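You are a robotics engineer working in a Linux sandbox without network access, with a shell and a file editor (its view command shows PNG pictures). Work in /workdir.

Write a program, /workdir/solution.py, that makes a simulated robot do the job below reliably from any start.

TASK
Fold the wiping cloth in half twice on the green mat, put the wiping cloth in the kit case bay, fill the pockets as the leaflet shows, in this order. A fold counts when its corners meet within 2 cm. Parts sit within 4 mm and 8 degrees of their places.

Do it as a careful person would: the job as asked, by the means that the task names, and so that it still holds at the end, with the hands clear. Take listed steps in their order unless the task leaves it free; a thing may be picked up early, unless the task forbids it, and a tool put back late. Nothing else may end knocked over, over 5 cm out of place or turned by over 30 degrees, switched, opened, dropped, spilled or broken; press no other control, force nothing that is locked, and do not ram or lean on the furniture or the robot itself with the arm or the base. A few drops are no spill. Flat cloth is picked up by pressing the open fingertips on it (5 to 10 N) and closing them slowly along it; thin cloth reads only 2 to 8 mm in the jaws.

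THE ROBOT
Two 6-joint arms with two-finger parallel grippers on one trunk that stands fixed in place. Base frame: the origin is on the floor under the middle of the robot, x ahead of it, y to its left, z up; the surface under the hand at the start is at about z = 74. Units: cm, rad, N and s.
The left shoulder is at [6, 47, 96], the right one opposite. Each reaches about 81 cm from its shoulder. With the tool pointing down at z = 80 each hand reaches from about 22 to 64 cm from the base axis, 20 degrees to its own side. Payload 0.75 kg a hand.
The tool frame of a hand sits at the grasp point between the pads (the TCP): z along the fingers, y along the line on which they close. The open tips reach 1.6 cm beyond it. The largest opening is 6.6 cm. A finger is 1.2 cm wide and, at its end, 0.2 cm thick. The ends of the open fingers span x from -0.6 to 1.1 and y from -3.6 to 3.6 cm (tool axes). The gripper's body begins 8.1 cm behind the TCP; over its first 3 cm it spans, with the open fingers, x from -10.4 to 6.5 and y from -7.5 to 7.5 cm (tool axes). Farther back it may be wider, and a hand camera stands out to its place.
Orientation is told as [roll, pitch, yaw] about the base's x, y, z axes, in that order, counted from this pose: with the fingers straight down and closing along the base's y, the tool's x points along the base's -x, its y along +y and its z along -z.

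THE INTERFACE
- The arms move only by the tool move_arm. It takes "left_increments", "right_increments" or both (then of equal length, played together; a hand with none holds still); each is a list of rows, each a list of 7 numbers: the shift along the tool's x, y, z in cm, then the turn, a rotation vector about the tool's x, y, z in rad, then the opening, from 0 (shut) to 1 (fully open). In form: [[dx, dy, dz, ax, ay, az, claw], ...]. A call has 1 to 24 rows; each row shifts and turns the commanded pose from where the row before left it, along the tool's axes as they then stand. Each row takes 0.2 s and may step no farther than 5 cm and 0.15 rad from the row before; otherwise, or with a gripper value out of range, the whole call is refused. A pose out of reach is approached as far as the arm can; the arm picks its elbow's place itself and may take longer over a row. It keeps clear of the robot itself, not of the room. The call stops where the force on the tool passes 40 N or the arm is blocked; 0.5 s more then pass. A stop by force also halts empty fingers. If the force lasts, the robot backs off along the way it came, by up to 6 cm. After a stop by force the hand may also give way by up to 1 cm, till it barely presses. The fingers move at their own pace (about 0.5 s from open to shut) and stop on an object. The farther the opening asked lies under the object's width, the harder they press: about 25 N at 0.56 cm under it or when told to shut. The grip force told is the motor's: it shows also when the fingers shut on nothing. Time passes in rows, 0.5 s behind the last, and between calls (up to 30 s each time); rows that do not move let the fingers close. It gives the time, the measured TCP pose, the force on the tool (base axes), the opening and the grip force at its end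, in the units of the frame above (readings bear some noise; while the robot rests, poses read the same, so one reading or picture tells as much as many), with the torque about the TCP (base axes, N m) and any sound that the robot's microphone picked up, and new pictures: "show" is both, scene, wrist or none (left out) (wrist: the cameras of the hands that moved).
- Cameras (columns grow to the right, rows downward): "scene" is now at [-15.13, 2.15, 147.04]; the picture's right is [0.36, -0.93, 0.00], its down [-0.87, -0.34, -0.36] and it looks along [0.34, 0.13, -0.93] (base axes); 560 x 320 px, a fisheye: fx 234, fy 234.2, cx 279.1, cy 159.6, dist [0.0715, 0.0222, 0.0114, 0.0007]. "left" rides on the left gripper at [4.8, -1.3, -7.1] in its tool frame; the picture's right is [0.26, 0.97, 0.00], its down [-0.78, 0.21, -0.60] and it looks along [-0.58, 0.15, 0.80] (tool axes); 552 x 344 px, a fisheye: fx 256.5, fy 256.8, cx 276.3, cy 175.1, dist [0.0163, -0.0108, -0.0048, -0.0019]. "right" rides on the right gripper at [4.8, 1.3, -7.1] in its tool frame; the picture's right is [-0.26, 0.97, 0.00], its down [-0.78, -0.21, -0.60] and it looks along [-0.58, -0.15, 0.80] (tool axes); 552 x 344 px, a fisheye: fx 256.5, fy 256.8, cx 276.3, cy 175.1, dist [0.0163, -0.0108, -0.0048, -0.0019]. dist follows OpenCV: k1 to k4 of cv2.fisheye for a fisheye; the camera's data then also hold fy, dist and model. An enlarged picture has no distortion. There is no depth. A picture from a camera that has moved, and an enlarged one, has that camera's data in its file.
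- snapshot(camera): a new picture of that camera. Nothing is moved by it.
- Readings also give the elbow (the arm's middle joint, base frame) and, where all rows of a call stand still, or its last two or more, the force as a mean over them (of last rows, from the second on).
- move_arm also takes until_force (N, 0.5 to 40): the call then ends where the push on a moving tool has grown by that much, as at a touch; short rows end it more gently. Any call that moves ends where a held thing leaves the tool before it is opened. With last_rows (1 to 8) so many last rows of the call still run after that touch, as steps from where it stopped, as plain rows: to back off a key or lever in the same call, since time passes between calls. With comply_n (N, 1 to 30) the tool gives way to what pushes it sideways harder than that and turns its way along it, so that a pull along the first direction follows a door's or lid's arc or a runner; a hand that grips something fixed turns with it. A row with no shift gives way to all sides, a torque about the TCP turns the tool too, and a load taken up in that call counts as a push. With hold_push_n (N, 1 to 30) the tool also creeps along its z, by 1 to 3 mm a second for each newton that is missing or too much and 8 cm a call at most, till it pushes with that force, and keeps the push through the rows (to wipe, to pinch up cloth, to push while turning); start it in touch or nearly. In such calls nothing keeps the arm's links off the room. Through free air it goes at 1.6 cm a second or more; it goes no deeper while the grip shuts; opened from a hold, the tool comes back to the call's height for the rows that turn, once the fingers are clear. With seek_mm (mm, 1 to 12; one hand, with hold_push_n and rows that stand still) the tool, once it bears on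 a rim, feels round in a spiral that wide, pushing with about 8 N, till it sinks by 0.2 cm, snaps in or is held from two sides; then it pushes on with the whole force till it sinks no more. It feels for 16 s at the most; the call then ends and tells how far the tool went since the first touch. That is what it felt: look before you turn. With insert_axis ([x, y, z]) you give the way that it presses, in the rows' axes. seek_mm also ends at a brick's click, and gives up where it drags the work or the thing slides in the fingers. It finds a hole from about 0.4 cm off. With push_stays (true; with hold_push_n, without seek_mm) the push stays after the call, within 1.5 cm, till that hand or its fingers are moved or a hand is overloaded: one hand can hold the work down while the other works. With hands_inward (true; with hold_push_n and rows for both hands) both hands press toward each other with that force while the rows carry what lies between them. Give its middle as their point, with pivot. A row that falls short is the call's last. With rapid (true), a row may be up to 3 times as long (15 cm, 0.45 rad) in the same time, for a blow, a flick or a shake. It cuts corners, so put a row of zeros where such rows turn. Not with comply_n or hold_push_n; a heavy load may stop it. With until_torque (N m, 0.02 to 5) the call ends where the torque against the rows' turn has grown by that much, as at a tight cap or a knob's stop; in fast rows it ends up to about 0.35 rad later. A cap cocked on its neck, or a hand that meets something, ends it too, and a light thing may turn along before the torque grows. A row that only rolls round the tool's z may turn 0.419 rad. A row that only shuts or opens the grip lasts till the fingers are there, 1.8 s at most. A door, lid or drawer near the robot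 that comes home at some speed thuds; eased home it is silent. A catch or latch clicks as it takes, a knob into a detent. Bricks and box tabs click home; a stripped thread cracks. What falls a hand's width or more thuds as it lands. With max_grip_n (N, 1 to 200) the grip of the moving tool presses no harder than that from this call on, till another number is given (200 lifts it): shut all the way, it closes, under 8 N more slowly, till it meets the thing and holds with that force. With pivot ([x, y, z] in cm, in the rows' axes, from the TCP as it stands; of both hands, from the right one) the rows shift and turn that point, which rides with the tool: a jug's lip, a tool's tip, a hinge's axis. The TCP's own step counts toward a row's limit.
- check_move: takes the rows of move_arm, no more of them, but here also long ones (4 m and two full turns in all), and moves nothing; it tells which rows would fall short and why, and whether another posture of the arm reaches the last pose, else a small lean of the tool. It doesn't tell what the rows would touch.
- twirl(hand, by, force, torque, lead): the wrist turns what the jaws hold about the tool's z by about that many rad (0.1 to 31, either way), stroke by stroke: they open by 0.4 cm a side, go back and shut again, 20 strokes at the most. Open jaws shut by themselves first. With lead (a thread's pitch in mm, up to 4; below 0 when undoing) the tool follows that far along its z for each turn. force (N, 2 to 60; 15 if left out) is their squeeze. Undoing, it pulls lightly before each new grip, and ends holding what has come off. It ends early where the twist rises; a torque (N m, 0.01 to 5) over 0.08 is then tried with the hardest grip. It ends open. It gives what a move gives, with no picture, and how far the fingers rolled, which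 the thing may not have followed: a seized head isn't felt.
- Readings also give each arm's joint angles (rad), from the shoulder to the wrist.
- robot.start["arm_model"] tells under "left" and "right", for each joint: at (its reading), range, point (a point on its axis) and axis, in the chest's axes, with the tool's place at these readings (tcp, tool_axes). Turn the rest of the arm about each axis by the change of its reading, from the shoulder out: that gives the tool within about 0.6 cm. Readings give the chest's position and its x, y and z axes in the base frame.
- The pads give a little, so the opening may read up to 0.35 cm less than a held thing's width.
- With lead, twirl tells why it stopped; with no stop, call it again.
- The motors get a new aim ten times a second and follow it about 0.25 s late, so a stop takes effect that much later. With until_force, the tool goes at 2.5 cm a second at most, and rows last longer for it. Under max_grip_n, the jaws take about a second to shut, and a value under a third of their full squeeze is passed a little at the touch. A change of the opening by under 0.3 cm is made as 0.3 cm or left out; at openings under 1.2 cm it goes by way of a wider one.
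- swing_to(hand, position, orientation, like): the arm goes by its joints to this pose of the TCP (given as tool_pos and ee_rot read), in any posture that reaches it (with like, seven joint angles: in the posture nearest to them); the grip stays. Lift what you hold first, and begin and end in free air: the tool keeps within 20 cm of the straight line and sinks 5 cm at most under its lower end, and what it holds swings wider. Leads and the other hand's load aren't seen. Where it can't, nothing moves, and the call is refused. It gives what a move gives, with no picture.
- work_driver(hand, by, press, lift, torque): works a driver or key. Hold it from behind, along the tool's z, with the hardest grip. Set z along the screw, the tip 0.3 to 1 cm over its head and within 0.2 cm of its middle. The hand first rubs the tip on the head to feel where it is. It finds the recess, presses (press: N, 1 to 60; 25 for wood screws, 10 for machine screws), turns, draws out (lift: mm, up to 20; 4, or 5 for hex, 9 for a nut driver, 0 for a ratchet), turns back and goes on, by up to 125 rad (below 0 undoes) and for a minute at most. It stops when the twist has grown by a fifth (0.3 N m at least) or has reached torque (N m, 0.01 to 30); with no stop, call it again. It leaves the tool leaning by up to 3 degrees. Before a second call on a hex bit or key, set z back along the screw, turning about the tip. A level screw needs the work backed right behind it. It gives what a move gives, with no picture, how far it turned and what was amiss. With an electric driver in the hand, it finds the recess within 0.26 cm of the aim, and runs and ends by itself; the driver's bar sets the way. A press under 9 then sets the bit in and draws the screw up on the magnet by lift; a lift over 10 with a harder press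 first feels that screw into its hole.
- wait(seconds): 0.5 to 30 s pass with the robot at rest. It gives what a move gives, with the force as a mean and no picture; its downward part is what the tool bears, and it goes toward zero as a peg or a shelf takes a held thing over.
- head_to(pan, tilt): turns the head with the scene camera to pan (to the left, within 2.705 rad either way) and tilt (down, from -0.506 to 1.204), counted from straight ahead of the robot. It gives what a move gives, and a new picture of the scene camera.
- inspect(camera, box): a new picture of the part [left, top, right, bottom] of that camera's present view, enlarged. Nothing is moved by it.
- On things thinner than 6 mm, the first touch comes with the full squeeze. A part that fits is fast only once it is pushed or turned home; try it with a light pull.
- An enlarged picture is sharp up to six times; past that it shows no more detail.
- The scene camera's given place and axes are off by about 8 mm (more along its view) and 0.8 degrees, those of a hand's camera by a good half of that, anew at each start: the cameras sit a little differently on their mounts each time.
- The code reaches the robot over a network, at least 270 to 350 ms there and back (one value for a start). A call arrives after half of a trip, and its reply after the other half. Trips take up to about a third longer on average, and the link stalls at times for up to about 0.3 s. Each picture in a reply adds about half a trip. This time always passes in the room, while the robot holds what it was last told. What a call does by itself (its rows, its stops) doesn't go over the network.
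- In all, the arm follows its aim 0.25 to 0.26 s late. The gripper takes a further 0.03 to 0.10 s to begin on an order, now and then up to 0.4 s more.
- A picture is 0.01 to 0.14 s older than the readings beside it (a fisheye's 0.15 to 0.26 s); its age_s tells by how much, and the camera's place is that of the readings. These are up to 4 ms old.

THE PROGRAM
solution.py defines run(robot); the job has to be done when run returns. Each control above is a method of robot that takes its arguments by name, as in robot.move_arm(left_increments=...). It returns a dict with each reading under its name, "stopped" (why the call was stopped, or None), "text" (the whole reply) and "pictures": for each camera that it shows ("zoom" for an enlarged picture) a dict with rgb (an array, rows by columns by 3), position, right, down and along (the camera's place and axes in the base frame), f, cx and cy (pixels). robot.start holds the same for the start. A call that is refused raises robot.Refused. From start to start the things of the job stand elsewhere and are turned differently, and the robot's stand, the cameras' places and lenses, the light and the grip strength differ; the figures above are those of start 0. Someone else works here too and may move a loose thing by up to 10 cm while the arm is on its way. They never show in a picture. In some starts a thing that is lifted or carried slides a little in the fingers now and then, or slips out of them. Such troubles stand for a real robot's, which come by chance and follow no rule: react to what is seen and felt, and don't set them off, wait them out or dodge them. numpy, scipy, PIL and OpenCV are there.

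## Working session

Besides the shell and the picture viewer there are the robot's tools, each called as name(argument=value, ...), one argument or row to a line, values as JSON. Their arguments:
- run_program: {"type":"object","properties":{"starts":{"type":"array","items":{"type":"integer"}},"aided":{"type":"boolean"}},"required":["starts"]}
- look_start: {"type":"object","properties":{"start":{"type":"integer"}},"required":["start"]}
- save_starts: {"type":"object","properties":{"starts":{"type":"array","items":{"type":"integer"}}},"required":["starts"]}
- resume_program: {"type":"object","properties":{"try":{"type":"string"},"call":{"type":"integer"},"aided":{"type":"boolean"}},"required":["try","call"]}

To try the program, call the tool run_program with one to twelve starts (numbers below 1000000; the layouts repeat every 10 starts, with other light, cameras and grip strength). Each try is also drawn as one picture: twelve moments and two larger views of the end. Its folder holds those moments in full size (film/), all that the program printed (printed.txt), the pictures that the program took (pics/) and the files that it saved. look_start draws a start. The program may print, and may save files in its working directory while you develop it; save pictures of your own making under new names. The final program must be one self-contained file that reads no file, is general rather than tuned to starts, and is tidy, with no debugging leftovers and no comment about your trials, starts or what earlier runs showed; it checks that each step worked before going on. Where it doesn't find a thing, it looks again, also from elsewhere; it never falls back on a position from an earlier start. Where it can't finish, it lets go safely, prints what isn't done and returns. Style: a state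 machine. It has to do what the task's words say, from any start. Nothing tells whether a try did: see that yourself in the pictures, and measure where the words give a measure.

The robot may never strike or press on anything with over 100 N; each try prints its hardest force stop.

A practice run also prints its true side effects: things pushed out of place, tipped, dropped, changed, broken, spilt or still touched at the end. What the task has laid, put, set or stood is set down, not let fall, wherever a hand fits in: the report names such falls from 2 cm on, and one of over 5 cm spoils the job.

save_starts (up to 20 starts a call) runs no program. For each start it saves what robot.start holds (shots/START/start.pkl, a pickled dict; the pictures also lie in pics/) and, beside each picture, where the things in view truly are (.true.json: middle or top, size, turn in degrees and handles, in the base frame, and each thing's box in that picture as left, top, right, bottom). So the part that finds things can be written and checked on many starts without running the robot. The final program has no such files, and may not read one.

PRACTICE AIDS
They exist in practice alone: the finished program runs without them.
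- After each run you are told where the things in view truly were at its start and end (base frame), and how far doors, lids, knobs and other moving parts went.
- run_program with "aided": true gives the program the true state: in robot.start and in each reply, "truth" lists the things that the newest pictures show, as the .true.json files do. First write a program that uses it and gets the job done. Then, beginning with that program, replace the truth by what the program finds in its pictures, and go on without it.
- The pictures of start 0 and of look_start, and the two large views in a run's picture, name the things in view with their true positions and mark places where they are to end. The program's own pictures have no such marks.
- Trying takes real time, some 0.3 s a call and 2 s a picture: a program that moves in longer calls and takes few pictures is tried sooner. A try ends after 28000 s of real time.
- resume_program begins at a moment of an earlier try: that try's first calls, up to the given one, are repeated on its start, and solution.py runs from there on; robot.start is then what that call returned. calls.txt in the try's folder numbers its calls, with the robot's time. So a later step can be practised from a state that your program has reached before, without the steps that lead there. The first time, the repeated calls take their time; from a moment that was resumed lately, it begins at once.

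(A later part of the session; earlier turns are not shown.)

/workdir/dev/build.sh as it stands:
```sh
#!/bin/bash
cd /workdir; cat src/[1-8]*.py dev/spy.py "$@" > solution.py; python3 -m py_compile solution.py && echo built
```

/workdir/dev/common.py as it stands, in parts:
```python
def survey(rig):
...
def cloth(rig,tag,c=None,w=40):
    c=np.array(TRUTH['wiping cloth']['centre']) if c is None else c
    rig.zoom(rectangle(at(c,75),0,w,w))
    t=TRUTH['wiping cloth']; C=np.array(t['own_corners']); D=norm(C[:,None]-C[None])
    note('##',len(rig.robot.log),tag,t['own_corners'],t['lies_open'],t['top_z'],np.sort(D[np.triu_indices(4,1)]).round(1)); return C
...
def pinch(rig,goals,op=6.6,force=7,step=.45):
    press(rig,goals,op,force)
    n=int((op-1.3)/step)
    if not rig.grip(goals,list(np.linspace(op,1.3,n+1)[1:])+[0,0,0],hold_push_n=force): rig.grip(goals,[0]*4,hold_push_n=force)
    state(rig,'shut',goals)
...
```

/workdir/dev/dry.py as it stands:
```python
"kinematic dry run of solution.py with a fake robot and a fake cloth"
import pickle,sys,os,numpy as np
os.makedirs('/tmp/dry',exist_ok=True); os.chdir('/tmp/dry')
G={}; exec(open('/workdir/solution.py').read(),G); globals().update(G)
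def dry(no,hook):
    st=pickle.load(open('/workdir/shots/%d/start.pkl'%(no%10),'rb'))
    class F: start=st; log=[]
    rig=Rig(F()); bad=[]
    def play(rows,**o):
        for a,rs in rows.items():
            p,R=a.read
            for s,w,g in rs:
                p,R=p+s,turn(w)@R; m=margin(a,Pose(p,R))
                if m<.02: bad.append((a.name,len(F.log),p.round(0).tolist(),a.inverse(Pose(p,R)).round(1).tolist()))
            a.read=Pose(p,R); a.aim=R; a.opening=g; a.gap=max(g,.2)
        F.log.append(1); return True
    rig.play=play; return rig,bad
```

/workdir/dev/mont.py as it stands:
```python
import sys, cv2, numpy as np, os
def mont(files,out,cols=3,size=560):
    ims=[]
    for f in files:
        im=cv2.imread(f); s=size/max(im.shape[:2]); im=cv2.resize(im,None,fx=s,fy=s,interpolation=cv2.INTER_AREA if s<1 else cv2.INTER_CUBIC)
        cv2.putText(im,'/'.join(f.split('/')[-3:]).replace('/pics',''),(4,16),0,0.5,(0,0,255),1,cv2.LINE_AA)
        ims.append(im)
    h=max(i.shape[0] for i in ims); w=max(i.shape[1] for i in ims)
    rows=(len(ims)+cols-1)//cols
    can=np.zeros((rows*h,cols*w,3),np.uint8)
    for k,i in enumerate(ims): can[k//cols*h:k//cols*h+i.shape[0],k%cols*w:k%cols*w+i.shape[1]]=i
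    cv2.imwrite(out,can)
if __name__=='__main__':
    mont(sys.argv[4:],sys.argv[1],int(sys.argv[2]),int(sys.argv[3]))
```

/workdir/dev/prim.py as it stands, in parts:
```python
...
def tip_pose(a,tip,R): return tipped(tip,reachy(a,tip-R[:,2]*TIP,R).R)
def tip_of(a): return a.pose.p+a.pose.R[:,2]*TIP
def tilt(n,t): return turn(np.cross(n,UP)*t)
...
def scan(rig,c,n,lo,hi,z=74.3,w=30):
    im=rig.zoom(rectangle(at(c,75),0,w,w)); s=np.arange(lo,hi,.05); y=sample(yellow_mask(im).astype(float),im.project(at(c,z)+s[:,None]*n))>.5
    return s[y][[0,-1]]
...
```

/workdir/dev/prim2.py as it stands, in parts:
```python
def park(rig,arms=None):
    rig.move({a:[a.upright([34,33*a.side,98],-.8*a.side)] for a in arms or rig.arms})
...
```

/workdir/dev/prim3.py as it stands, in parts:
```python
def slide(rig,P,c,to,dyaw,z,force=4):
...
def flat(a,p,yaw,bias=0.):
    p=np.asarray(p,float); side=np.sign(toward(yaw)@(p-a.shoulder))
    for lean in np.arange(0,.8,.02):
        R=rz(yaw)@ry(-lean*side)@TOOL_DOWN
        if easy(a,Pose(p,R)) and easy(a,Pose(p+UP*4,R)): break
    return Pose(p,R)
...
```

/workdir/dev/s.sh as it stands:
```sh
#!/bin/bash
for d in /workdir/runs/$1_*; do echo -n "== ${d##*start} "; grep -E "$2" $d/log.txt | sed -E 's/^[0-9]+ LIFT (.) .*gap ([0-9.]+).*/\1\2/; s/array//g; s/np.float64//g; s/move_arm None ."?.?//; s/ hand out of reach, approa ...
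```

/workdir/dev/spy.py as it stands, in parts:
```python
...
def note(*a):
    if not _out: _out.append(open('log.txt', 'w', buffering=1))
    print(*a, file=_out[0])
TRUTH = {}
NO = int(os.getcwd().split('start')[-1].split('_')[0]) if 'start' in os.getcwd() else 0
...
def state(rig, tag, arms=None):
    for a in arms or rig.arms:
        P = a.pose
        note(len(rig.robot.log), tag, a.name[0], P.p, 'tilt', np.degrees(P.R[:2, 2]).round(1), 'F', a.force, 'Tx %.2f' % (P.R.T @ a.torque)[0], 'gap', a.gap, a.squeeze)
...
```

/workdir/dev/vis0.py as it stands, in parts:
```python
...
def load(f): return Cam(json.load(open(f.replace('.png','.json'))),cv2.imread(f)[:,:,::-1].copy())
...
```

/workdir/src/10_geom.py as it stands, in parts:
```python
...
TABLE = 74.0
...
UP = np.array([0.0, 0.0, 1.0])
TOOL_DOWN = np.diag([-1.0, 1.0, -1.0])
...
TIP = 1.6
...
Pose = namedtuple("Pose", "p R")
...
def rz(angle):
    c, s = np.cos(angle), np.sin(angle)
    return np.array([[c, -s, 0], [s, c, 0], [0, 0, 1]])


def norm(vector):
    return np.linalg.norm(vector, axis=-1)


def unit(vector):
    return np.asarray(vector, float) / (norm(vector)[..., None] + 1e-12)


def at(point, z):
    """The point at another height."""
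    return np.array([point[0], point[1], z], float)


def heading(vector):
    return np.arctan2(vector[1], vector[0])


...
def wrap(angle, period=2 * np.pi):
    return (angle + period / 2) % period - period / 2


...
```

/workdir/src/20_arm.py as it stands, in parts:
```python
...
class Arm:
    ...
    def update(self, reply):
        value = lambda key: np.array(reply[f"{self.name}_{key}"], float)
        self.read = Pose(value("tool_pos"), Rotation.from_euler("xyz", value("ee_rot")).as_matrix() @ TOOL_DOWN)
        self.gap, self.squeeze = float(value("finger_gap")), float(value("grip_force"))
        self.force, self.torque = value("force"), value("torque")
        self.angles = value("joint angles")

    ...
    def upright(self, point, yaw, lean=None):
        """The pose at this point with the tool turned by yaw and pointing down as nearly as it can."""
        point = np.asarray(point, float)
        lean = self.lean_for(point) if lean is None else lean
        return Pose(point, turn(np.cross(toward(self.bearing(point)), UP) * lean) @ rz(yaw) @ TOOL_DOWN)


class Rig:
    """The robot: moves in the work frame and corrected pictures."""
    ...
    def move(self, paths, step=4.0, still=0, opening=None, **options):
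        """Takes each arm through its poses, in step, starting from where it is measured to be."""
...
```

View /workdir/view/m.png

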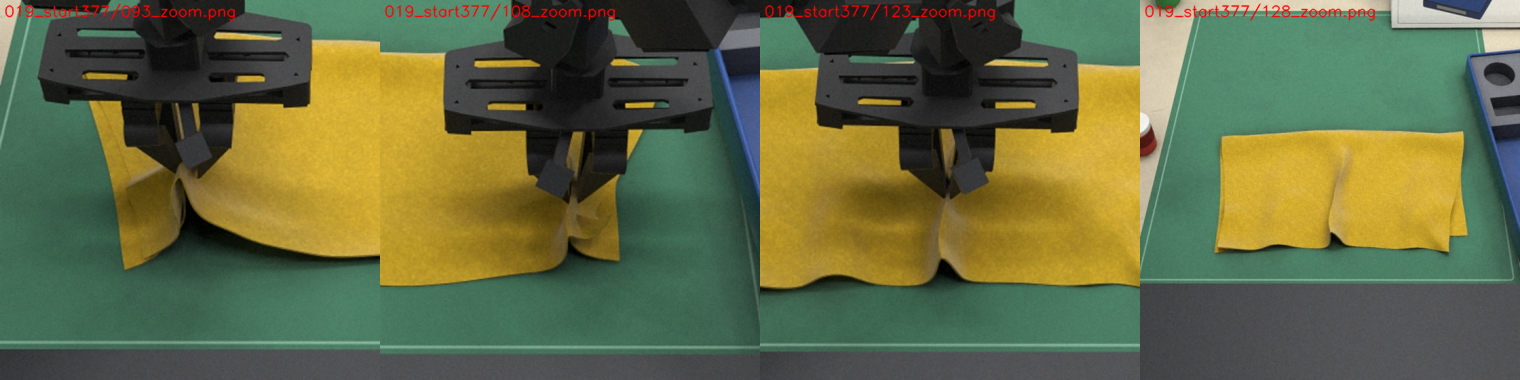

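```bash
cd /workdir && cat > dev/prim5.py <<'E'
def spread(C): D=norm(C[:,None]-C[None]); return 'pairs %s diag %s'%(np.array([D[0,3],D[1,2],D[0,1],D[2,3]]).round(1),np.array([D[0,2],D[1,3]]).round(1))
def axes(C):
    a,b=unit((C[3]-C[1])*[1,1,0]),unit((C[2]-C[0])*[1,1,0]); return unit(a+b),unit(a-b)
def fold_mid(rig,P,op,force,d,dyaw,end,thick,tag,lead=.4,over=3,shrink=.99):
    "P: arm -> (point, yaw); d: travel of the lay; end: where the fold's middle is to lie"
    G={a:flat(a,at(p,TABLE+thick+TIP),yaw,.008) for a,(p,yaw) in P.items()}
    rig.move({a:[Pose(at(g.p,84),g.R)] for a,g in G.items()},opening=op)
    pinch(rig,G,op,force,.5)
    T={a:at(g.p+g.R[:,2]*TIP,TABLE+thick) for a,g in G.items()}; m=np.mean(list(T.values()),0); deep=op/2-.3; H=16.2-deep
    def pose(p,h,t=1,lean=0): return {a:tip_pose(a,at(p+rz(dyaw*t)@(T[a]-m)*shrink,TABLE+thick+h),tilt(d,-lean)@rz(dyaw*t+P[a][1])@TOOL_DOWN) for a in P}
    def path(*ps): return {a:[p[a] for p in ps] for a in P}
    rig.move(path(pose(m,6,0)),step=1.5,still=1); state(rig,'LIFT',P)
    if min(a.gap for a in P)<.1: return None
    end=end-d*deep; s=end-d*(H+over)
    rig.move(path(pose(m,H+4,0)),step=2)
    rig.move(path(*[pose(m+(s-m)*t,H+4,t) for t in np.linspace(0,1,5)]),step=2,still=3)
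    C=cloth(rig,'hang'+tag,s,50); note('HANG'+tag,spread(C))
    rig.move(path(pose(s,H+.8),pose(end-d*(H-2),H-2.5,1,lead*.2),pose(end-d*(H/2),H/2,1,lead*.7),pose(end-d*2,2.5,1,lead),pose(end,1.0,1,lead)),step=1.2,still=1); state(rig,'laid',P)
    return pose,path,end
def letgo(rig,arms,d,rel=(1.5,2.4)):
    rig.play({a:[(d*g/2,np.zeros(3),o) for g,o in zip(np.diff((0,)+rel),rel)]+[(d*0,np.zeros(3),rel[-1])] for a in arms})
    rig.move({a:[Pose(a.pose.p+d*2+UP*1.5,a.pose.R),Pose(a.pose.p+d*3+UP*9,a.pose.R)] for a in arms},step=1.2)
def to_bay(rig,d,deep,mode,lead=.4):
    R=rig.right; bay=TRUTH['kit case bay']; B=np.array(bay['top']); k=(B-TRUTH['kit case']['centre'])*[1,1,0]; ax=unit(np.cross(UP,k))
    to=min([ax,-ax,unit(k),-unit(k)] if mode==0 else [ax,-ax],key=lambda x:abs(wrap(heading(x)+1.7))); half=12.2 if abs(to@ax)>.5 else 9.7
    m=tip_of(R); H=16.2-deep; yaw=heading(d)+1.571; dy=wrap(heading(to)-heading(d))
    def pose(p,h,t=1,lean=0): return tip_pose(R,at(p,74.8+h),rz(dy*t)@tilt(d,-lean)@rz(yaw)@TOOL_DOWN)
    end=B+to*(8.3+(half-8.3)*.3-deep)
    if mode==0:
        rim=B-to*half
        rig.move({R:[pose(m+d*1,4,0,lead),pose((m+rim-to*4)/2,7.5,.5,.6),pose(rim-to*2,8,1,.6),pose(rim+to*3,8,1,.6)]},step=1.2); cloth(rig,'half3',rim,40)
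        rig.move({R:[pose(rim+to*8,6.5,1,.6),pose(end,4.5,1,lead)]},step=1.2,still=1); cloth(rig,'in3',B,36)
        rig.move({R:[pose(end+to*.5,1.2,1,lead)]},step=1,still=1)
    else:
        s=end-to*(H+2)
        rig.move({R:[pose(m-d*2,4,0,lead*.7),pose(m-d*H*.7,H*.9,0,.1),pose(m-d*H*.7,H+7,0)]},step=1.5,still=1)
        rig.move({R:[pose(m-d*H*.7+(s-m+d*H*.7)*t,H+7,t) for t in np.linspace(0,1,5)]},step=2.5,still=3); cloth(rig,'half3',B,44)
        rig.move({R:[pose(s,H+1),pose(end-to*(H-2),H-2.5,1,.1),pose(end-to*H/2,H/2,1,.3),pose(end-to*2,2.7,1,lead),pose(end,1.2,1,lead)]},step=1.2,still=1); cloth(rig,'in3',B,36)
    letgo(rig,[R],to*(1 if half>10 else .4))
    rig.move({R:[R.upright([25,-55,102],0)]}); C=cloth(rig,'bay',B,36); note('MISS3',spread(C),TRUTH['wiping cloth']['lies_open'],TRUTH['wiping cloth']['top_z'])
E
cat > dev/e17.py <<'E'
def main(robot):
    rig=Rig(robot); mat=survey(rig); L,R=rig.arms; v=NO//10%10
    op2,f2=[(6.6,15),(5.2,15),(6.6,24),(5.2,24)][v%4]; mode=NO//100%2; way=[1,-1][v//4%2]; note('VAR',op2,f2,mode,way)
    rig.move({a:[a.upright([34,33*a.side,98],-1.2*a.side)] for a in rig.arms})
    C=cloth(rig,'start'); c=C.mean(0); x,y=axes(C); Y=[7,2,2,3,3,2,3,4.5,2,2][NO%10]
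    if c[0]>45: slide(rig,{a:c+y*a.side*12 for a in rig.arms},c,[mat[0]-4.5,Y],-heading(x),74.15); park(rig); C=cloth(rig,'placed',c,44); c=C.mean(0); x,y=axes(C)
    d=np.array([way,0,0.]); X=39
    if not fold_mid(rig,{a:(c+y*a.side*14.1,heading(x)-1.571*a.side) for a in rig.arms},4.3,6,d,-heading(x),np.array([X+8*way,Y,0]),.15,'1'): return
    letgo(rig,rig.arms,d); park(rig)
    c=np.array([X,Y,74]); C=cloth(rig,'fold1',c,44); note('MISS1',(C[3]-C[0])[:2],(C[2]-C[1])[:2])
    y=unit((C[0]+C[3]-C[1]-C[2])*[1,1,0]); x=np.cross(y,UP); c=C.mean(0)+x*way*8; lo,hi=scan(rig,c,x,-12,12,z=74.5); c=c+x*(lo+hi)/2
    d=np.array([0,-1.,0])
    if not fold_mid(rig,{R:(c,heading(x))},op2,f2,d,-heading(x),np.array([X,Y-6,0]),.35,'2'): return
    C=cloth(rig,'fold2',np.array([X,Y+2,74]),30); note('MISS2',(C-C.mean(0))[:,:2].round(1).tolist(),spread(C))
    to_bay(rig,d,op2/2-.3,mode)
E
dev/build.sh dev/common.py dev/prim.py dev/prim2.py dev/prim3.py dev/prim5.py dev/e17.py
cat > /tmp/k.py <<'E'
exec(open('/workdir/dev/dry.py').read())
import json,glob
for no in range(10):
    T={t['name']:t for t in (lambda j:j if isinstance(j,list) else j['things'])(json.load(open(glob.glob('/workdir/shots/%d/pics/*scene*.true.json'%no)[0])))}
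    if 'kit case bay' not in T: continue
    rig,bad=dry(no,None); G['TRUTH'].update(T); G['Rig']=lambda r:rig; G['note']=lambda *a:None
    mat=np.array(T['green mat']['top']); G['survey']=lambda r:mat; y=[7,2,2,3,3,2,3,4.5,2,2][no]
    def cl(rig,tag,*a):
        sq=lambda x:np.array([[x-16,y+16,74.1],[x-16,y-16,74.1],[x+16,y-16,74.1],[x+16,y+16,74.1]])
        if tag=='start': return np.array(T['wiping cloth']['own_corners'])
        if tag=='placed': return sq(mat[0]-4.5)
        if tag=='fold1': return sq(47)[[0,1,1,0]] if G['NO']<100 else sq(31)[[3,2,2,3]]
        return sq(45)
    G['cloth']=cl
    G['scan']=lambda rig,c,n,lo,hi,**k:(-8,8)
    for G['NO'] in (no,140+no):
        G['main'](None); seen=set()
        for b in bad:
            if b[:2] not in seen: print(no,G['NO'],b); seen.add(b[:2])
        bad.clear()
E
python3 /tmp/k.py | head -30
```

```text
built
0 0 ('right', 19, [48.0, -7.0, 77.0], [0.7, 1.2, 0.5, 0.3, 1.6, -1.0])
1 1 ('right', 18, [47.0, -12.0, 77.0], [0.6, 1.2, 0.5, 0.2, 1.7, -1.0])
1 1 ('left', 19, [50.0, 16.0, 82.0], [-0.5, 1.2, 0.4, -0.2, 1.9, 1.0])
1 1 ('right', 19, [48.0, -12.0, 77.0], [0.6, 1.3, 0.4, 0.2, 1.8, -1.0])
2 2 ('right', 18, [47.0, -12.0, 77.0], [0.6, 1.2, 0.5, 0.2, 1.7, -1.0])
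2 2 ('left', 19, [50.0, 16.0, 82.0], [-0.5, 1.2, 0.4, -0.2, 1.9, 1.0])
2 2 ('right', 19, [48.0, -12.0, 77.0], [0.6, 1.3, 0.4, 0.2, 1.8, -1.0])
3 3 ('right', 11, [46.0, -11.0, 77.0], [0.6, 1.2, 0.6, 0.3, 1.7, -1.0])
3 3 ('left', 12, [50.0, 17.0, 85.0], [-0.5, 1.1, 0.4, -0.2, 1.9, 1.0])
3 3 ('right', 12, [48.0, -11.0, 77.0], [0.6, 1.3, 0.3, 0.3, 1.8, -0.9])
4 4 ('right', 18, [46.0, -11.0, 77.0], [0.6, 1.2, 0.6, 0.3, 1.7, -1.0])
4 4 ('left', 19, [50.0, 17.0, 85.0], [-0.5, 1.1, 0.4, -0.2, 1.9, 1.0])
4 4 ('right', 19, [48.0, -11.0, 77.0], [0.6, 1.3, 0.3, 0.3, 1.8, -0.9])
5 5 ('right', 18, [47.0, -12.0, 77.0], [0.6, 1.2, 0.5, 0.2, 1.7, -1.0])
5 5 ('left', 19, [50.0, 16.0, 82.0], [-0.5, 1.2, 0.4, -0.2, 1.9, 1.0])
5 5 ('right', 19, [48.0, -12.0, 77.0], [0.6, 1.3, 0.4, 0.2, 1.8, -1.0])
5 145 ('right', 70, [39.0, -31.0, 78.0], [0.5, 0.3, 2.3, -0.9, 0.2, 2.9])
5 145 ('right', 71, [38.0, -31.0, 77.0], [0.6, 0.3, 2.4, -1.1, 0.2, 3.1])
5 145 ('right', 72, [37.0, -31.0, 78.0], [0.6, 0.3, 2.4, -1.1, 0.2, 3.1])
6 6 ('right', 11, [46.0, -11.0, 77.0], [0.6, 1.2, 0.6, 0.3, 1.7, -1.0])
6 6 ('left', 12, [50.0, 17.0, 85.0], [-0.5, 1.1, 0.4, -0.2, 1.9, 1.0])
6 6 ('right', 12, [48.0, -11.0, 77.0], [0.6, 1.3, 0.3, 0.3, 1.8, -0.9])
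7 7 ('right', 11, [47.0, -10.0, 77.0], [0.6, 1.2, 0.5, 0.3, 1.6, -1.0])
7 7 ('right', 12, [48.0, -10.0, 77.0], [0.6, 1.3, 0.4, 0.3, 1.7, -1.0])
8 8 ('right', 18, [47.0, -12.0, 77.0], [0.6, 1.2, 0.5, 0.2, 1.7, -1.0])
8 8 ('left', 19, [50.0, 16.0, 82.0], [-0.5, 1.2, 0.4, -0.2, 1.9, 1.0])
8 8 ('right', 19, [48.0, -12.0, 77.0], [0.6, 1.3, 0.4, 0.2, 1.8, -1.0])
9 9 ('right', 11, [47.0, -12.0, 77.0], [0.6, 1.2, 0.5, 0.2, 1.7, -1.0])
9 9 ('left', 12, [50.0, 16.0, 82.0], [-0.5, 1.2, 0.4, -0.2, 1.9, 1.0])
9 9 ('right', 12, [48.0, -12.0, 77.0], [0.6, 1.3, 0.4, 0.2, 1.8, -1.0])
```

```bash
cd /workdir && sed -i 's/way=\[1,-1\]\[v\/\/4%2\]/way=-1/' dev/e17.py && dev/build.sh dev/common.py dev/prim.py dev/prim2.py dev/prim3.py dev/prim5.py dev/e17.py && sed -i "s/return sq(47)\[\[0,1,1,0\]\] if G\['NO'\]<100 else /return /" /tmp/k.py && python3 /tmp/k.py | head
```

```text
built
5 145 ('right', 70, [39.0, -31.0, 78.0], [0.5, 0.3, 2.3, -0.9, 0.2, 2.9])
5 145 ('right', 71, [38.0, -31.0, 77.0], [0.6, 0.3, 2.4, -1.1, 0.2, 3.1])
5 145 ('right', 72, [37.0, -31.0, 78.0], [0.6, 0.3, 2.4, -1.1, 0.2, 3.1])
```

run_program(
  starts=[405,414,420,437,501,513,526,532],
  aided=true,
)

```text
start 405: the program ran to its end; ended at 147 s after 71 calls; force stops 0; side effects: none; picture: runs/020_start405/film.png
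truly, at the start (base frame, cm): wiping cloth middle [51.0, 3.8, 74.1], its own corners [[34.1, 20.3, 74.1], [34.7, -12.0, 74.1], [67.0, -12.1, 74.1], [66.5, 20.2, 74.1]], 100% lying open; green mat top [48.5, 0.0, 74.0], turned -90.0 degrees; kit case bay top [45.5, -30.7, 74.4], turned -175.0 degrees; kit case middle [46.0, -36.6, 76.0], turned -175.0 degrees; air duster can middle [63.5, 35.5, 78.8], turned 47.0 degrees; swab tube middle [46.2, 27.2, 78.2], turned -122.0 degrees; solvent bottle middle [68.9, 28.1, 78.2], turned 156.0 degrees; grease stick middle [70.5, 36.6, 77.7], turned -84.0 degrees; wipes box middle [50.7, 36.4, 76.9], turned 174.0 degrees; ferrule cleaner middle [32.8, 40.3, 78.0], turned -67.0 degrees; eye loupe middle [73.7, 21.3, 76.5], turned -116.0 degrees; dust cap pot middle [35.2, 29.7, 76.5], turned 148.0 degrees
truly, at the end (base frame, cm): wiping cloth middle [42.2, -27.5, 76.4], its own corners [[38.4, -14.4, 74.1], [33.3, -19.6, 74.8], [47.6, -22.8, 74.5], [48.3, -21.4, 78.7]], 29% lying open; green mat top [48.5, 0.0, 74.0], turned -90.0 degrees; kit case bay top [45.4, -30.7, 74.4], turned -175.0 degrees; kit case middle [45.9, -36.6, 76.0], turned -175.0 degrees; air duster can middle [63.5, 35.5, 78.8], turned 47.0 degrees; swab tube middle [46.2, 27.2, 78.2], turned -122.0 degrees; solvent bottle middle [68.9, 28.1, 78.2], turned 156.0 degrees; grease stick middle [70.5, 36.6, 77.7], turned -84.0 degrees; wipes box middle [50.7, 36.4, 76.9], turned 174.0 degrees; ferrule cleaner middle [32.8, 40.3, 78.0], turned -67.0 degrees; eye loupe middle [73.7, 21.3, 76.5], turned -116.0 degrees; dust cap pot middle [35.2, 29.7, 76.5], turned 148.0 degrees; black coax jumper middle [34.1, -59.0, 74.3]; black coax plug middle [42.7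, -56.6, 74.7], turned 86.0 degrees; black coax plug middle [42.7, -61.4, 74.7], turned 85.0 degrees; yellow coax plug middle [50.3, -56.6, 74.7], turned -93.0 degrees

start 414: the program ran to its end; ended at 147 s after 71 calls; force stops 0; side effects: none; picture: runs/020_start414/film.png
truly, at the start (base frame, cm): wiping cloth middle [47.5, 5.6, 74.1], its own corners [[28.6, 19.7, 74.1], [33.4, -12.2, 74.1], [65.4, -8.0, 74.4], [60.6, 23.9, 74.1]], 100% lying open; green mat top [43.5, 5.0, 74.0], turned -90.0 degrees; kit case bay top [45.4, -33.8, 74.4], turned 98.0 degrees; kit case middle [39.5, -34.6, 76.0], turned 98.0 degrees; air duster can middle [30.9, 41.7, 78.8], turned 116.0 degrees; swab tube middle [68.8, 23.4, 78.2], turned -51.0 degrees; solvent bottle middle [59.4, 37.6, 78.2], turned 132.0 degrees; grease stick middle [23.5, 36.2, 77.7], turned 58.0 degrees; wipes box middle [29.0, 33.7, 76.9], turned -107.0 degrees; ferrule cleaner middle [35.6, 28.7, 78.0], turned -95.0 degrees; eye loupe middle [44.8, 30.7, 76.5], turned 34.0 degrees; dust cap pot middle [52.9, 41.4, 76.5], turned 78.0 degrees; leaflet middle [73.6, -22.4, 87.3], turned -92.0 degrees
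truly, at the end (base frame, cm): wiping cloth middle [43.6, -33.8, 75.9], its own corners [[38.8, -19.9, 77.9], [39.4, -22.0, 78.7], [44.4, -29.9, 74.5], [45.9, -29.5, 74.5]], 29% lying open; green mat top [43.5, 5.0, 74.0], turned -90.0 degrees; kit case bay top [45.9, -35.9, 74.4], turned 95.0 degrees; kit case middle [40.0, -36.4, 76.0], turned 95.0 degrees; air duster can middle [30.9, 41.7, 78.8], turned 116.0 degrees; swab tube middle [68.8, 23.4, 78.2], turned -51.0 degrees; solvent bottle middle [59.4, 37.6, 78.2], turned 132.0 degrees; grease stick middle [23.5, 36.2, 77.7], turned 58.0 degrees; wipes box middle [29.0, 33.7, 76.9], turned -107.0 degrees; ferrule cleaner middle [35.6, 28.7, 78.0], turned -95.0 degrees; eye loupe middle [44.8, 30.7, 76.5], turned 34.0 degrees; dust cap pot middle [52.9, 41.4, 76.5], turned 78.0 degrees; black coax jumper middle [29.1, -54.0, 74.3]; black coax plug middle [37.7, -56.4, 74.7], turned 85.0 degrees; black coax plug middle [37.7, -51.6, 74.7], turned 86.0 degrees; yellow coax plug middle [45.3, -56.4, 74.7], turned -91.0 degrees

start 420: the program ran to its end; ended at 145 s after 72 calls; force stops 0; side effects: none; picture: runs/020_start420/film.png
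truly, at the start (base frame, cm): wiping cloth middle [48.6, 9.9, 74.1], its own corners [[30.6, 25.3, 74.1], [33.3, -6.9, 74.1], [65.5, -4.9, 74.1], [62.9, 27.3, 74.1]], 100% lying open; green mat top [48.5, 10.0, 74.0], turned -90.0 degrees; kit case bay top [52.5, -25.8, 74.4], turned 86.0 degrees; kit case middle [46.6, -25.3, 76.0], turned 86.0 degrees; air duster can middle [72.6, 31.2, 78.8], turned -16.0 degrees; swab tube middle [32.3, 37.9, 78.2], turned -21.0 degrees; solvent bottle middle [58.7, 54.7, 78.2], turned -72.0 degrees; grease stick middle [49.1, 57.6, 77.7], turned 135.0 degrees; wipes box middle [37.7, 56.0, 76.9], turned -66.0 degrees; ferrule cleaner middle [59.5, 42.1, 78.0], turned 2.0 degrees; eye loupe middle [31.7, 58.3, 76.5], turned 137.0 degrees; dust cap pot middle [51.2, 33.6, 76.5], turned 147.0 degrees; leaflet middle [77.6, -9.1, 87.3], turned -85.0 degrees
truly, at the end (base frame, cm): wiping cloth middle [50.2, -24.8, 75.6], its own corners [[48.4, -13.9, 74.5], [57.5, -14.0, 76.9], [51.9, -18.5, 75.9], [54.6, -19.8, 75.9]], 29% lying open; green mat top [48.5, 10.0, 74.0], turned -90.0 degrees; kit case bay top [52.5, -26.0, 74.4], turned 86.0 degrees; kit case middle [46.6, -25.5, 76.0], turned 86.0 degrees; air duster can middle [72.6, 31.2, 78.8], turned -16.0 degrees; swab tube middle [32.3, 37.9, 78.2], turned -21.0 degrees; solvent bottle middle [58.7, 54.7, 78.2], turned -72.0 degrees; grease stick middle [49.1, 57.6, 77.7], turned 135.0 degrees; wipes box middle [37.7, 56.0, 76.9], turned -66.0 degrees; ferrule cleaner middle [59.5, 42.1, 78.0], turned 2.0 degrees; eye loupe middle [31.7, 58.3, 76.5], turned 137.0 degrees; dust cap pot middle [51.2, 33.6, 76.5], turned 147.0 degrees; black coax jumper middle [34.1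, -49.0, 74.3]; black coax plug middle [42.7, -51.4, 74.7], turned 85.0 degrees; black coax plug middle [42.7, -46.6, 74.7], turned 86.0 degrees; aerial board middle [40.0, -75.0, 76.1], turned -90.0 degrees

start 437: the program ran to its end; ended at 92 s after 48 calls; force stops 0; side effects: none; picture: runs/020_start437/film.png
truly, at the start (base frame, cm): wiping cloth middle [43.6, 4.9, 74.1], its own corners [[25.6, 20.3, 74.1], [28.3, -11.9, 74.1], [60.5, -9.9, 74.1], [57.9, 22.3, 74.1]], 100% lying open; green mat top [43.5, 5.0, 74.0], turned -90.0 degrees; kit case bay top [32.6, -28.9, 74.4], turned -83.0 degrees; kit case middle [38.4, -28.1, 76.0], turned -83.0 degrees; air duster can middle [67.7, 31.7, 78.8], turned 178.0 degrees; swab tube middle [55.0, 39.2, 78.2], turned 94.0 degrees; solvent bottle middle [62.0, 41.6, 78.2], turned -97.0 degrees; grease stick middle [45.6, 43.5, 77.7], turned -135.0 degrees; wipes box middle [23.9, 32.2, 76.9], turned 119.0 degrees; ferrule cleaner middle [22.7, 38.9, 78.0], turned 66.0 degrees; eye loupe middle [36.2, 40.8, 76.5], turned 111.0 degrees; dust cap pot middle [40.4, 29.4, 76.5], turned 153.0 degrees; leaflet middle [71.1, -24.4, 87.3], turned -90.0 degrees
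truly, at the end (base frame, cm): wiping cloth middle [39.7, 5.6, 74.2], its own corners [[48.3, 21.8, 74.1], [46.1, -10.2, 74.1], [46.3, -11.0, 74.2], [48.5, 21.0, 74.3]], 54% lying open; green mat top [43.5, 5.0, 74.0], turned -90.0 degrees; kit case bay top [32.6, -28.9, 74.4], turned -83.0 degrees; kit case middle [38.4, -28.1, 76.0], turned -83.0 degrees; air duster can middle [67.7, 31.7, 78.8], turned 178.0 degrees; swab tube middle [55.0, 39.2, 78.2], turned 94.0 degrees; solvent bottle middle [62.0, 41.6, 78.2], turned -97.0 degrees; grease stick middle [45.6, 43.5, 77.7], turned -135.0 degrees; wipes box middle [23.9, 32.2, 76.9], turned 119.0 degrees; ferrule cleaner middle [22.7, 38.9, 78.0], turned 66.0 degrees; eye loupe middle [36.2, 40.8, 76.5], turned 111.0 degrees; dust cap pot middle [40.4, 29.4, 76.5], turned 153.0 degrees; leaflet middle [71.1, -24.4, 87.3], turned -90.0 degrees

start 501: the program ran to its end; ended at 167 s after 71 calls; force stops 0; side effects: none; picture: runs/020_start501/film.png
truly, at the start (base frame, cm): wiping cloth middle [48.6, -0.1, 74.1], its own corners [[30.6, 15.3, 74.1], [33.2, -16.9, 74.1], [65.5, -14.9, 74.1], [62.9, 17.3, 74.1]], 100% lying open; green mat top [48.5, 0.0, 74.0], turned -90.0 degrees; kit case bay top [41.4, -34.6, 74.4], turned -110.0 degrees; kit case middle [46.9, -36.6, 76.0], turned -110.0 degrees; air duster can middle [58.2, 45.7, 78.8], turned 67.0 degrees; swab tube middle [27.6, 26.1, 78.2], turned 11.0 degrees; solvent bottle middle [38.5, 38.1, 78.2], turned -166.0 degrees; grease stick middle [49.1, 36.4, 77.7], turned -159.0 degrees; wipes box middle [48.0, 29.0, 76.9], turned 17.0 degrees; ferrule cleaner middle [68.4, 27.1, 78.0], turned -70.0 degrees; eye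 loupe middle [55.3, 38.1, 76.5], turned -148.0 degrees; dust cap pot middle [63.0, 27.1, 76.5], turned -57.0 degrees
truly, at the end (base frame, cm): wiping cloth middle [40.6, -30.6, 76.1], its own corners [[40.9, -14.8, 74.8], [41.3, -22.4, 74.6], [46.2, -28.3, 75.3], [44.4, -28.8, 75.7]], 29% lying open; green mat top [48.5, 0.0, 74.0], turned -90.0 degrees; kit case bay top [41.4, -34.6, 74.4], turned -110.0 degrees; kit case middle [46.9, -36.6, 76.0], turned -110.0 degrees; swab tube middle [27.6, 26.1, 78.2], turned 11.0 degrees; solvent bottle middle [38.5, 38.1, 78.2], turned -166.0 degrees; grease stick middle [49.1, 36.4, 77.7], turned -159.0 degrees; wipes box middle [48.0, 29.0, 76.9], turned 17.0 degrees; ferrule cleaner middle [68.4, 27.1, 78.0], turned -70.0 degrees; eye loupe middle [55.3, 38.1, 76.5], turned -148.0 degrees; dust cap pot middle [63.0, 27.1, 76.5], turned -57.0 degrees; black coax jumper middle [34.1, -59.0, 74.3]; black coax plug middle [42.7, -56.6, 74.7], turned 86.0 degrees; black coax plug middle [42.7, -61.4, 74.7], turned 85.0 degrees; yellow coax plug middle [50.3, -56.6, 74.7], turned -93.0 degrees; yellow coax plug middle [50.3, -61.4, 74.7], turned -91.0 degrees

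start 513: the program ran to its end; ended at 136 s after 63 calls; force stops 0; side effects: none; picture: runs/020_start513/film.png
truly, at the start (base frame, cm): wiping cloth middle [39.8, 6.1, 74.1], its own corners [[24.2, 23.9, 74.1], [22.4, -8.4, 74.1], [54.5, -10.9, 74.1], [56.5, 21.3, 74.1]], 100% lying open; green mat top [43.5, 5.0, 74.0], turned -90.0 degrees; kit case bay top [40.2, -36.2, 74.4], turned -89.0 degrees; kit case middle [46.1, -36.1, 76.0], turned -89.0 degrees; air duster can middle [51.9, 37.9, 78.8], turned -20.0 degrees; swab tube middle [30.0, 34.2, 78.2], turned 108.0 degrees; solvent bottle middle [65.4, 30.3, 78.2], turned 106.0 degrees; grease stick middle [59.5, 32.2, 77.7], turned -94.0 degrees; wipes box middle [35.8, 50.6, 76.9], turned -118.0 degrees; ferrule cleaner middle [23.8, 36.2, 78.0], turned 35.0 degrees; eye loupe middle [42.4, 40.3, 76.5], turned 45.0 degrees; dust cap pot middle [68.0, 43.4, 76.5], turned 7.0 degrees
truly, at the end (base frame, cm): wiping cloth middle [37.9, -34.4, 76.3], its own corners [[37.5, -23.4, 74.1], [37.0, -31.6, 74.5], [41.4, -29.1, 74.5], [46.1, -29.2, 74.9]], 30% lying open; green mat top [43.5, 5.0, 74.0], turned -90.0 degrees; kit case bay top [40.1, -36.5, 74.4], turned -89.0 degrees; kit case middle [46.0, -36.4, 76.0], turned -89.0 degrees; air duster can middle [51.9, 37.9, 78.8], turned -20.0 degrees; swab tube middle [30.0, 34.2, 78.2], turned 108.0 degrees; solvent bottle middle [65.4, 30.3, 78.2], turned 106.0 degrees; grease stick middle [59.5, 32.2, 77.7], turned -94.0 degrees; wipes box middle [35.8, 50.6, 76.9], turned -118.0 degrees; ferrule cleaner middle [23.8, 36.2, 78.0], turned 35.0 degrees; eye loupe middle [42.4, 40.3, 76.5], turned 45.0 degrees; dust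 cap pot middle [68.0, 43.4, 76.5], turned 7.0 degrees; black coax jumper middle [29.1, -54.0, 74.3]; black coax plug middle [37.7, -56.4, 74.7], turned 85.0 degrees; black coax plug middle [37.7, -51.6, 74.7], turned 86.0 degrees; yellow coax plug middle [45.3, -56.4, 74.7], turned -91.0 degrees

start 526: the program ran to its end; ended at 94 s after 47 calls; force stops 0; side effects: none; picture: runs/020_start526/film.png
truly, at the start (base frame, cm): wiping cloth middle [43.2, 8.7, 74.1], its own corners [[24.7, 23.4, 74.1], [28.5, -8.7, 74.1], [60.6, -5.5, 74.1], [56.8, 26.6, 74.1]], 100% lying open; green mat top [43.5, 5.0, 74.0], turned -90.0 degrees; kit case bay top [38.0, -32.7, 74.4], turned -91.0 degrees; kit case middle [43.9, -32.9, 76.0], turned -91.0 degrees; air duster can middle [29.5, 54.3, 78.8], turned -9.0 degrees; swab tube middle [46.2, 38.1, 78.2], turned -157.0 degrees; solvent bottle middle [63.3, 42.7, 78.2], turned -18.0 degrees; grease stick middle [50.5, 29.3, 77.7], turned -138.0 degrees; wipes box middle [54.2, 36.0, 76.9], turned -44.0 degrees; ferrule cleaner middle [27.6, 42.9, 78.0], turned -79.0 degrees; eye loupe middle [36.3, 33.0, 76.5], turned 168.0 degrees; dust cap pot middle [27.9, 32.9, 76.5], turned 120.0 degrees; leaflet middle [72.6, -17.7, 87.3], turned -90.0 degrees
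truly, at the end (base frame, cm): wiping cloth middle [38.2, 3.5, 74.2], its own corners [[46.8, 19.7, 74.1], [44.5, -12.4, 74.1], [45.0, -13.0, 74.3], [47.1, 18.9, 74.2]], 53% lying open; green mat top [43.5, 5.0, 74.0], turned -90.0 degrees; kit case bay top [38.0, -32.7, 74.4], turned -91.0 degrees; kit case middle [43.9, -32.9, 76.0], turned -91.0 degrees; air duster can middle [29.5, 54.3, 78.8], turned -9.0 degrees; swab tube middle [46.2, 38.1, 78.2], turned -157.0 degrees; solvent bottle middle [63.3, 42.7, 78.2], turned -18.0 degrees; grease stick middle [50.5, 29.3, 77.7], turned -138.0 degrees; wipes box middle [54.2, 36.0, 76.9], turned -44.0 degrees; ferrule cleaner middle [27.6, 42.9, 78.0], turned -79.0 degrees; eye loupe middle [36.3, 33.0, 76.5], turned 168.0 degrees; dust cap pot middle [27.9, 32.9, 76.5], turned 120.0 degrees; leaflet middle [72.6, -17.7, 87.3], turned -90.0 degrees

start 532: the program ran to its end; ended at 142 s after 71 calls; force stops 0; side effects: none; picture: runs/020_start532/film.png
truly, at the start (base frame, cm): wiping cloth middle [46.5, 2.5, 74.1], its own corners [[28.0, 17.2, 74.1], [31.8, -14.9, 74.1], [63.9, -11.6, 74.1], [60.1, 20.4, 74.1]], 100% lying open; green mat top [48.5, 0.0, 74.0], turned -90.0 degrees; kit case bay top [45.9, -32.7, 74.4], turned -87.0 degrees; kit case middle [51.8, -32.4, 76.0], turned -87.0 degrees; air duster can middle [33.8, 42.9, 78.8], turned 108.0 degrees; swab tube middle [44.9, 26.8, 78.2], turned 20.0 degrees; solvent bottle middle [50.8, 31.5, 78.2], turned 27.0 degrees; grease stick middle [67.6, 42.3, 77.7], turned 81.0 degrees; wipes box middle [47.7, 41.4, 76.9], turned -134.0 degrees; ferrule cleaner middle [68.7, 27.5, 78.0], turned 110.0 degrees; eye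 loupe middle [54.2, 44.1, 76.5], turned -32.0 degrees; dust cap pot middle [31.1, 31.9, 76.5], turned -146.0 degrees
truly, at the end (base frame, cm): wiping cloth middle [42.9, -29.5, 76.5], its own corners [[40.2, -15.9, 74.1], [41.5, -20.8, 77.1], [46.0, -27.8, 74.7], [45.5, -24.4, 74.5]], 28% lying open; green mat top [48.5, 0.0, 74.0], turned -90.0 degrees; kit case bay top [45.9, -32.8, 74.4], turned -87.0 degrees; kit case middle [51.8, -32.4, 76.0], turned -87.0 degrees; air duster can middle [33.8, 42.9, 78.8], turned 108.0 degrees; swab tube middle [44.9, 26.8, 78.2], turned 20.0 degrees; solvent bottle middle [50.8, 31.5, 78.2], turned 27.0 degrees; grease stick middle [67.6, 42.3, 77.7], turned 81.0 degrees; wipes box middle [47.7, 41.4, 76.9], turned -134.0 degrees; ferrule cleaner middle [68.7, 27.5, 78.0], turned 110.0 degrees; dust cap pot middle [31.1, 31.9, 76.5], turned -146.0 degrees; black coax jumper middle [34.1, -59.0, 74.3]; black coax plug middle [42.7, -56.6, 74.7], turned 86.0 degrees; black coax plug middle [42.7, -61.4, 74.7], turned 85.0 degrees; yellow coax plug middle [50.3, -56.6, 74.7], turned -93.0 degrees; yellow coax plug middle [50.3, -61.4, 74.7], turned -91.0 degrees
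```

```bash
cd /workdir && dev/s.sh 020 "VAR|!!|LIFT|MISS|HANG|Error" 120; f=""; for s in 405 414 420 437 501 513 526 532; do f="$f $(ls runs/020_start$s/pics/*zoom.png | tail -5)"; done;  python3 dev/mont.py view/m.png 10 200 $f
```

```text
== 405 VAR 6.6 15 0 -1|l0.16|r0.22|HANG1 pairs [ 1.1 1.3 32.2 32.2] diag [32.9 31.6]|MISS1 [ 0.3 -0.9] [ 0.2 -0.8]|r0.18|HANG2 pairs [ 4.7 14.9 14.5 3.9] diag [ 8.5 14.7]|MISS2 [[0.2, 6.1], [-4.7, -11.0], [2.4, 0.8], [2.1, 4.2]] pairs [ 2.9 13.8 17.8 3.7] diag [ 5.7 16.8]|MISS3 pairs [13. 14.7 7.3 4.5] diag [12.5 15.6] 0.29 78.7|
== 414 VAR 5.2 15 0 -1|l0.24|r0.17|HANG1 pairs [ 2.6 1.4 32.3 32.1] diag [33.5 30.9]|MISS1 [ 0.1 -1.1] [ 0.4 -1. ]|r0.17|HANG2 pairs [20.3 10.1 18.9 2. ] diag [18.3 10.7]|MISS2 [[-9.2, 9.4], [2.1, -7.4], [2.6, -0.4], [4.6, -1.7]] pairs [17.7 7. 20.2 2.4] diag [15.3 6.2]|MISS3 pairs [12.4 10.2 2.3 1.6] diag [12. 10.8] 0.29 79.1|
== 420 VAR 6.6 24 0 -1|l0.22|r0.19|HANG1 pairs [ 1.3 0.4 32.2 32. ] diag [32.5 31.7]|MISS1 [ 0.2 -0.7] [ 0.7 -0.4]| !! 53 right (row 4: joint 2 at its end (1 is at the shoulder); short by 0.0 cm and 0.0 rad)']| !! 54 right (row 1: joint 2 at its end (1 is at the shoulder); short by 0.0 cm and 0.0 rad)']| !! 55 right (row 1: joint 2 at its end (1 is at the shoulder); short by 0.0 cm and 0.0 rad)']|r0.96|HANG2 pairs [14.4 11.1 6.9 2.1] diag [12.9 12.7]|MISS2 [[-1.5, -5.3], [4.6, -1.4], [-1.6, 3.7], [-1.4, 2.9]] pairs [8.7 8. 7.2 3.1] diag [9. 8.]|MISS3 pairs [8.7 7.3 9.4 3. ] diag [5.9 6.6] 0.29 78.0|
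== 437 VAR 5.2 24 0 -1|l0.3|r0.28|HANG1 pairs [ 1. 1.8 32.3 32.2] diag [33. 31.6]|MISS1 [ 0.2 -0.8] [ 0.2 -0.8]| !! 45 right (row 8: joint 2 at its end (1 is at the shoulder); short by 0.0 cm and 0.0 rad)']| !! 46 right (row 4: joint 2 at its end (1 is at the shoulder); short by 0.0 cm and 0.0 rad)']| !! 47 right (row 2: joint 2 at its end (1 is at the shoulder); short by 0.0 cm and 0.0 rad)']|r0.0|
== 501 VAR 6.6 15 1 -1|l0.2|r0.24|HANG1 pairs [ 3.1 0.7 32.2 31.8] diag [32.8 31.1]|MISS1 [ 1.7 -2.1] [ 0.2 -2.1]|r0.24|HANG2 pairs [14.7 14.1 16.1 2.8] diag [15.3 11.4]|MISS2 [[-9.5, 8.0], [-0.8, -9.2], [4.5, 2.5], [5.9, -1.1]] pairs [17.9 12.8 19.3 3.9] diag [15. 10.5]|MISS3 pairs [14.5 7.7 7.6 1.9] diag [14.5 7.2] 0.29 79.4|
== 513 VAR 5.2 15 1 -1|l0.24|r0.24|HANG1 pairs [ 1.1 2. 32.2 32.2] diag [32.9 31.5]| !! 37 ight (row 3: the arm would meet the robot's body; short by 0.3 cm and 0.0 rad)"]|MISS1 [ 0.1 -0.7] [ 0.4 -0.8]|r0.88|HANG2 pairs [ 9.6 13.8 15.7 4.1] diag [ 6.7 17. ]|MISS2 [[-0.6, 6.6], [-2.1, -9.1], [-1.9, 2.1], [4.7, 0.3]] pairs [ 8.2 11.2 15.8 6.9] diag [ 4.7 11.6]|MISS3 pairs [10.4 5.1 8.2 4.7] diag [6.9 9.4] 0.3 80.2|
== 526 VAR 6.6 24 1 -1|l0.28|r0.25|HANG1 pairs [ 1.4 0.5 32.3 32.2] diag [32.8 31.7]|MISS1 [ 0.4 -0.8] [ 0.5 -0.5]|r0.0|
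== 532 VAR 5.2 24 1 -1|l0.29|r0.28|HANG1 pairs [ 1.3 0.3 32.3 32.2] diag [32.6 31.9]|MISS1 [ 0. -0.5] [ 0.2 -0.5]|r0.18|HANG2 pairs [ 4.3 19.4 18.8 3.8] diag [ 7. 16.8]|MISS2 [[1.4, 7.9], [-5.0, -10.0], [4.7, -0.0], [-1.1, 2.2]] pairs [ 7.8 14. 19. 7.1] diag [ 8.7 13.6]|MISS3 pairs [10. 8.7 5.9 3.4] diag [13.3 6. ] 0.28 79.3|
```

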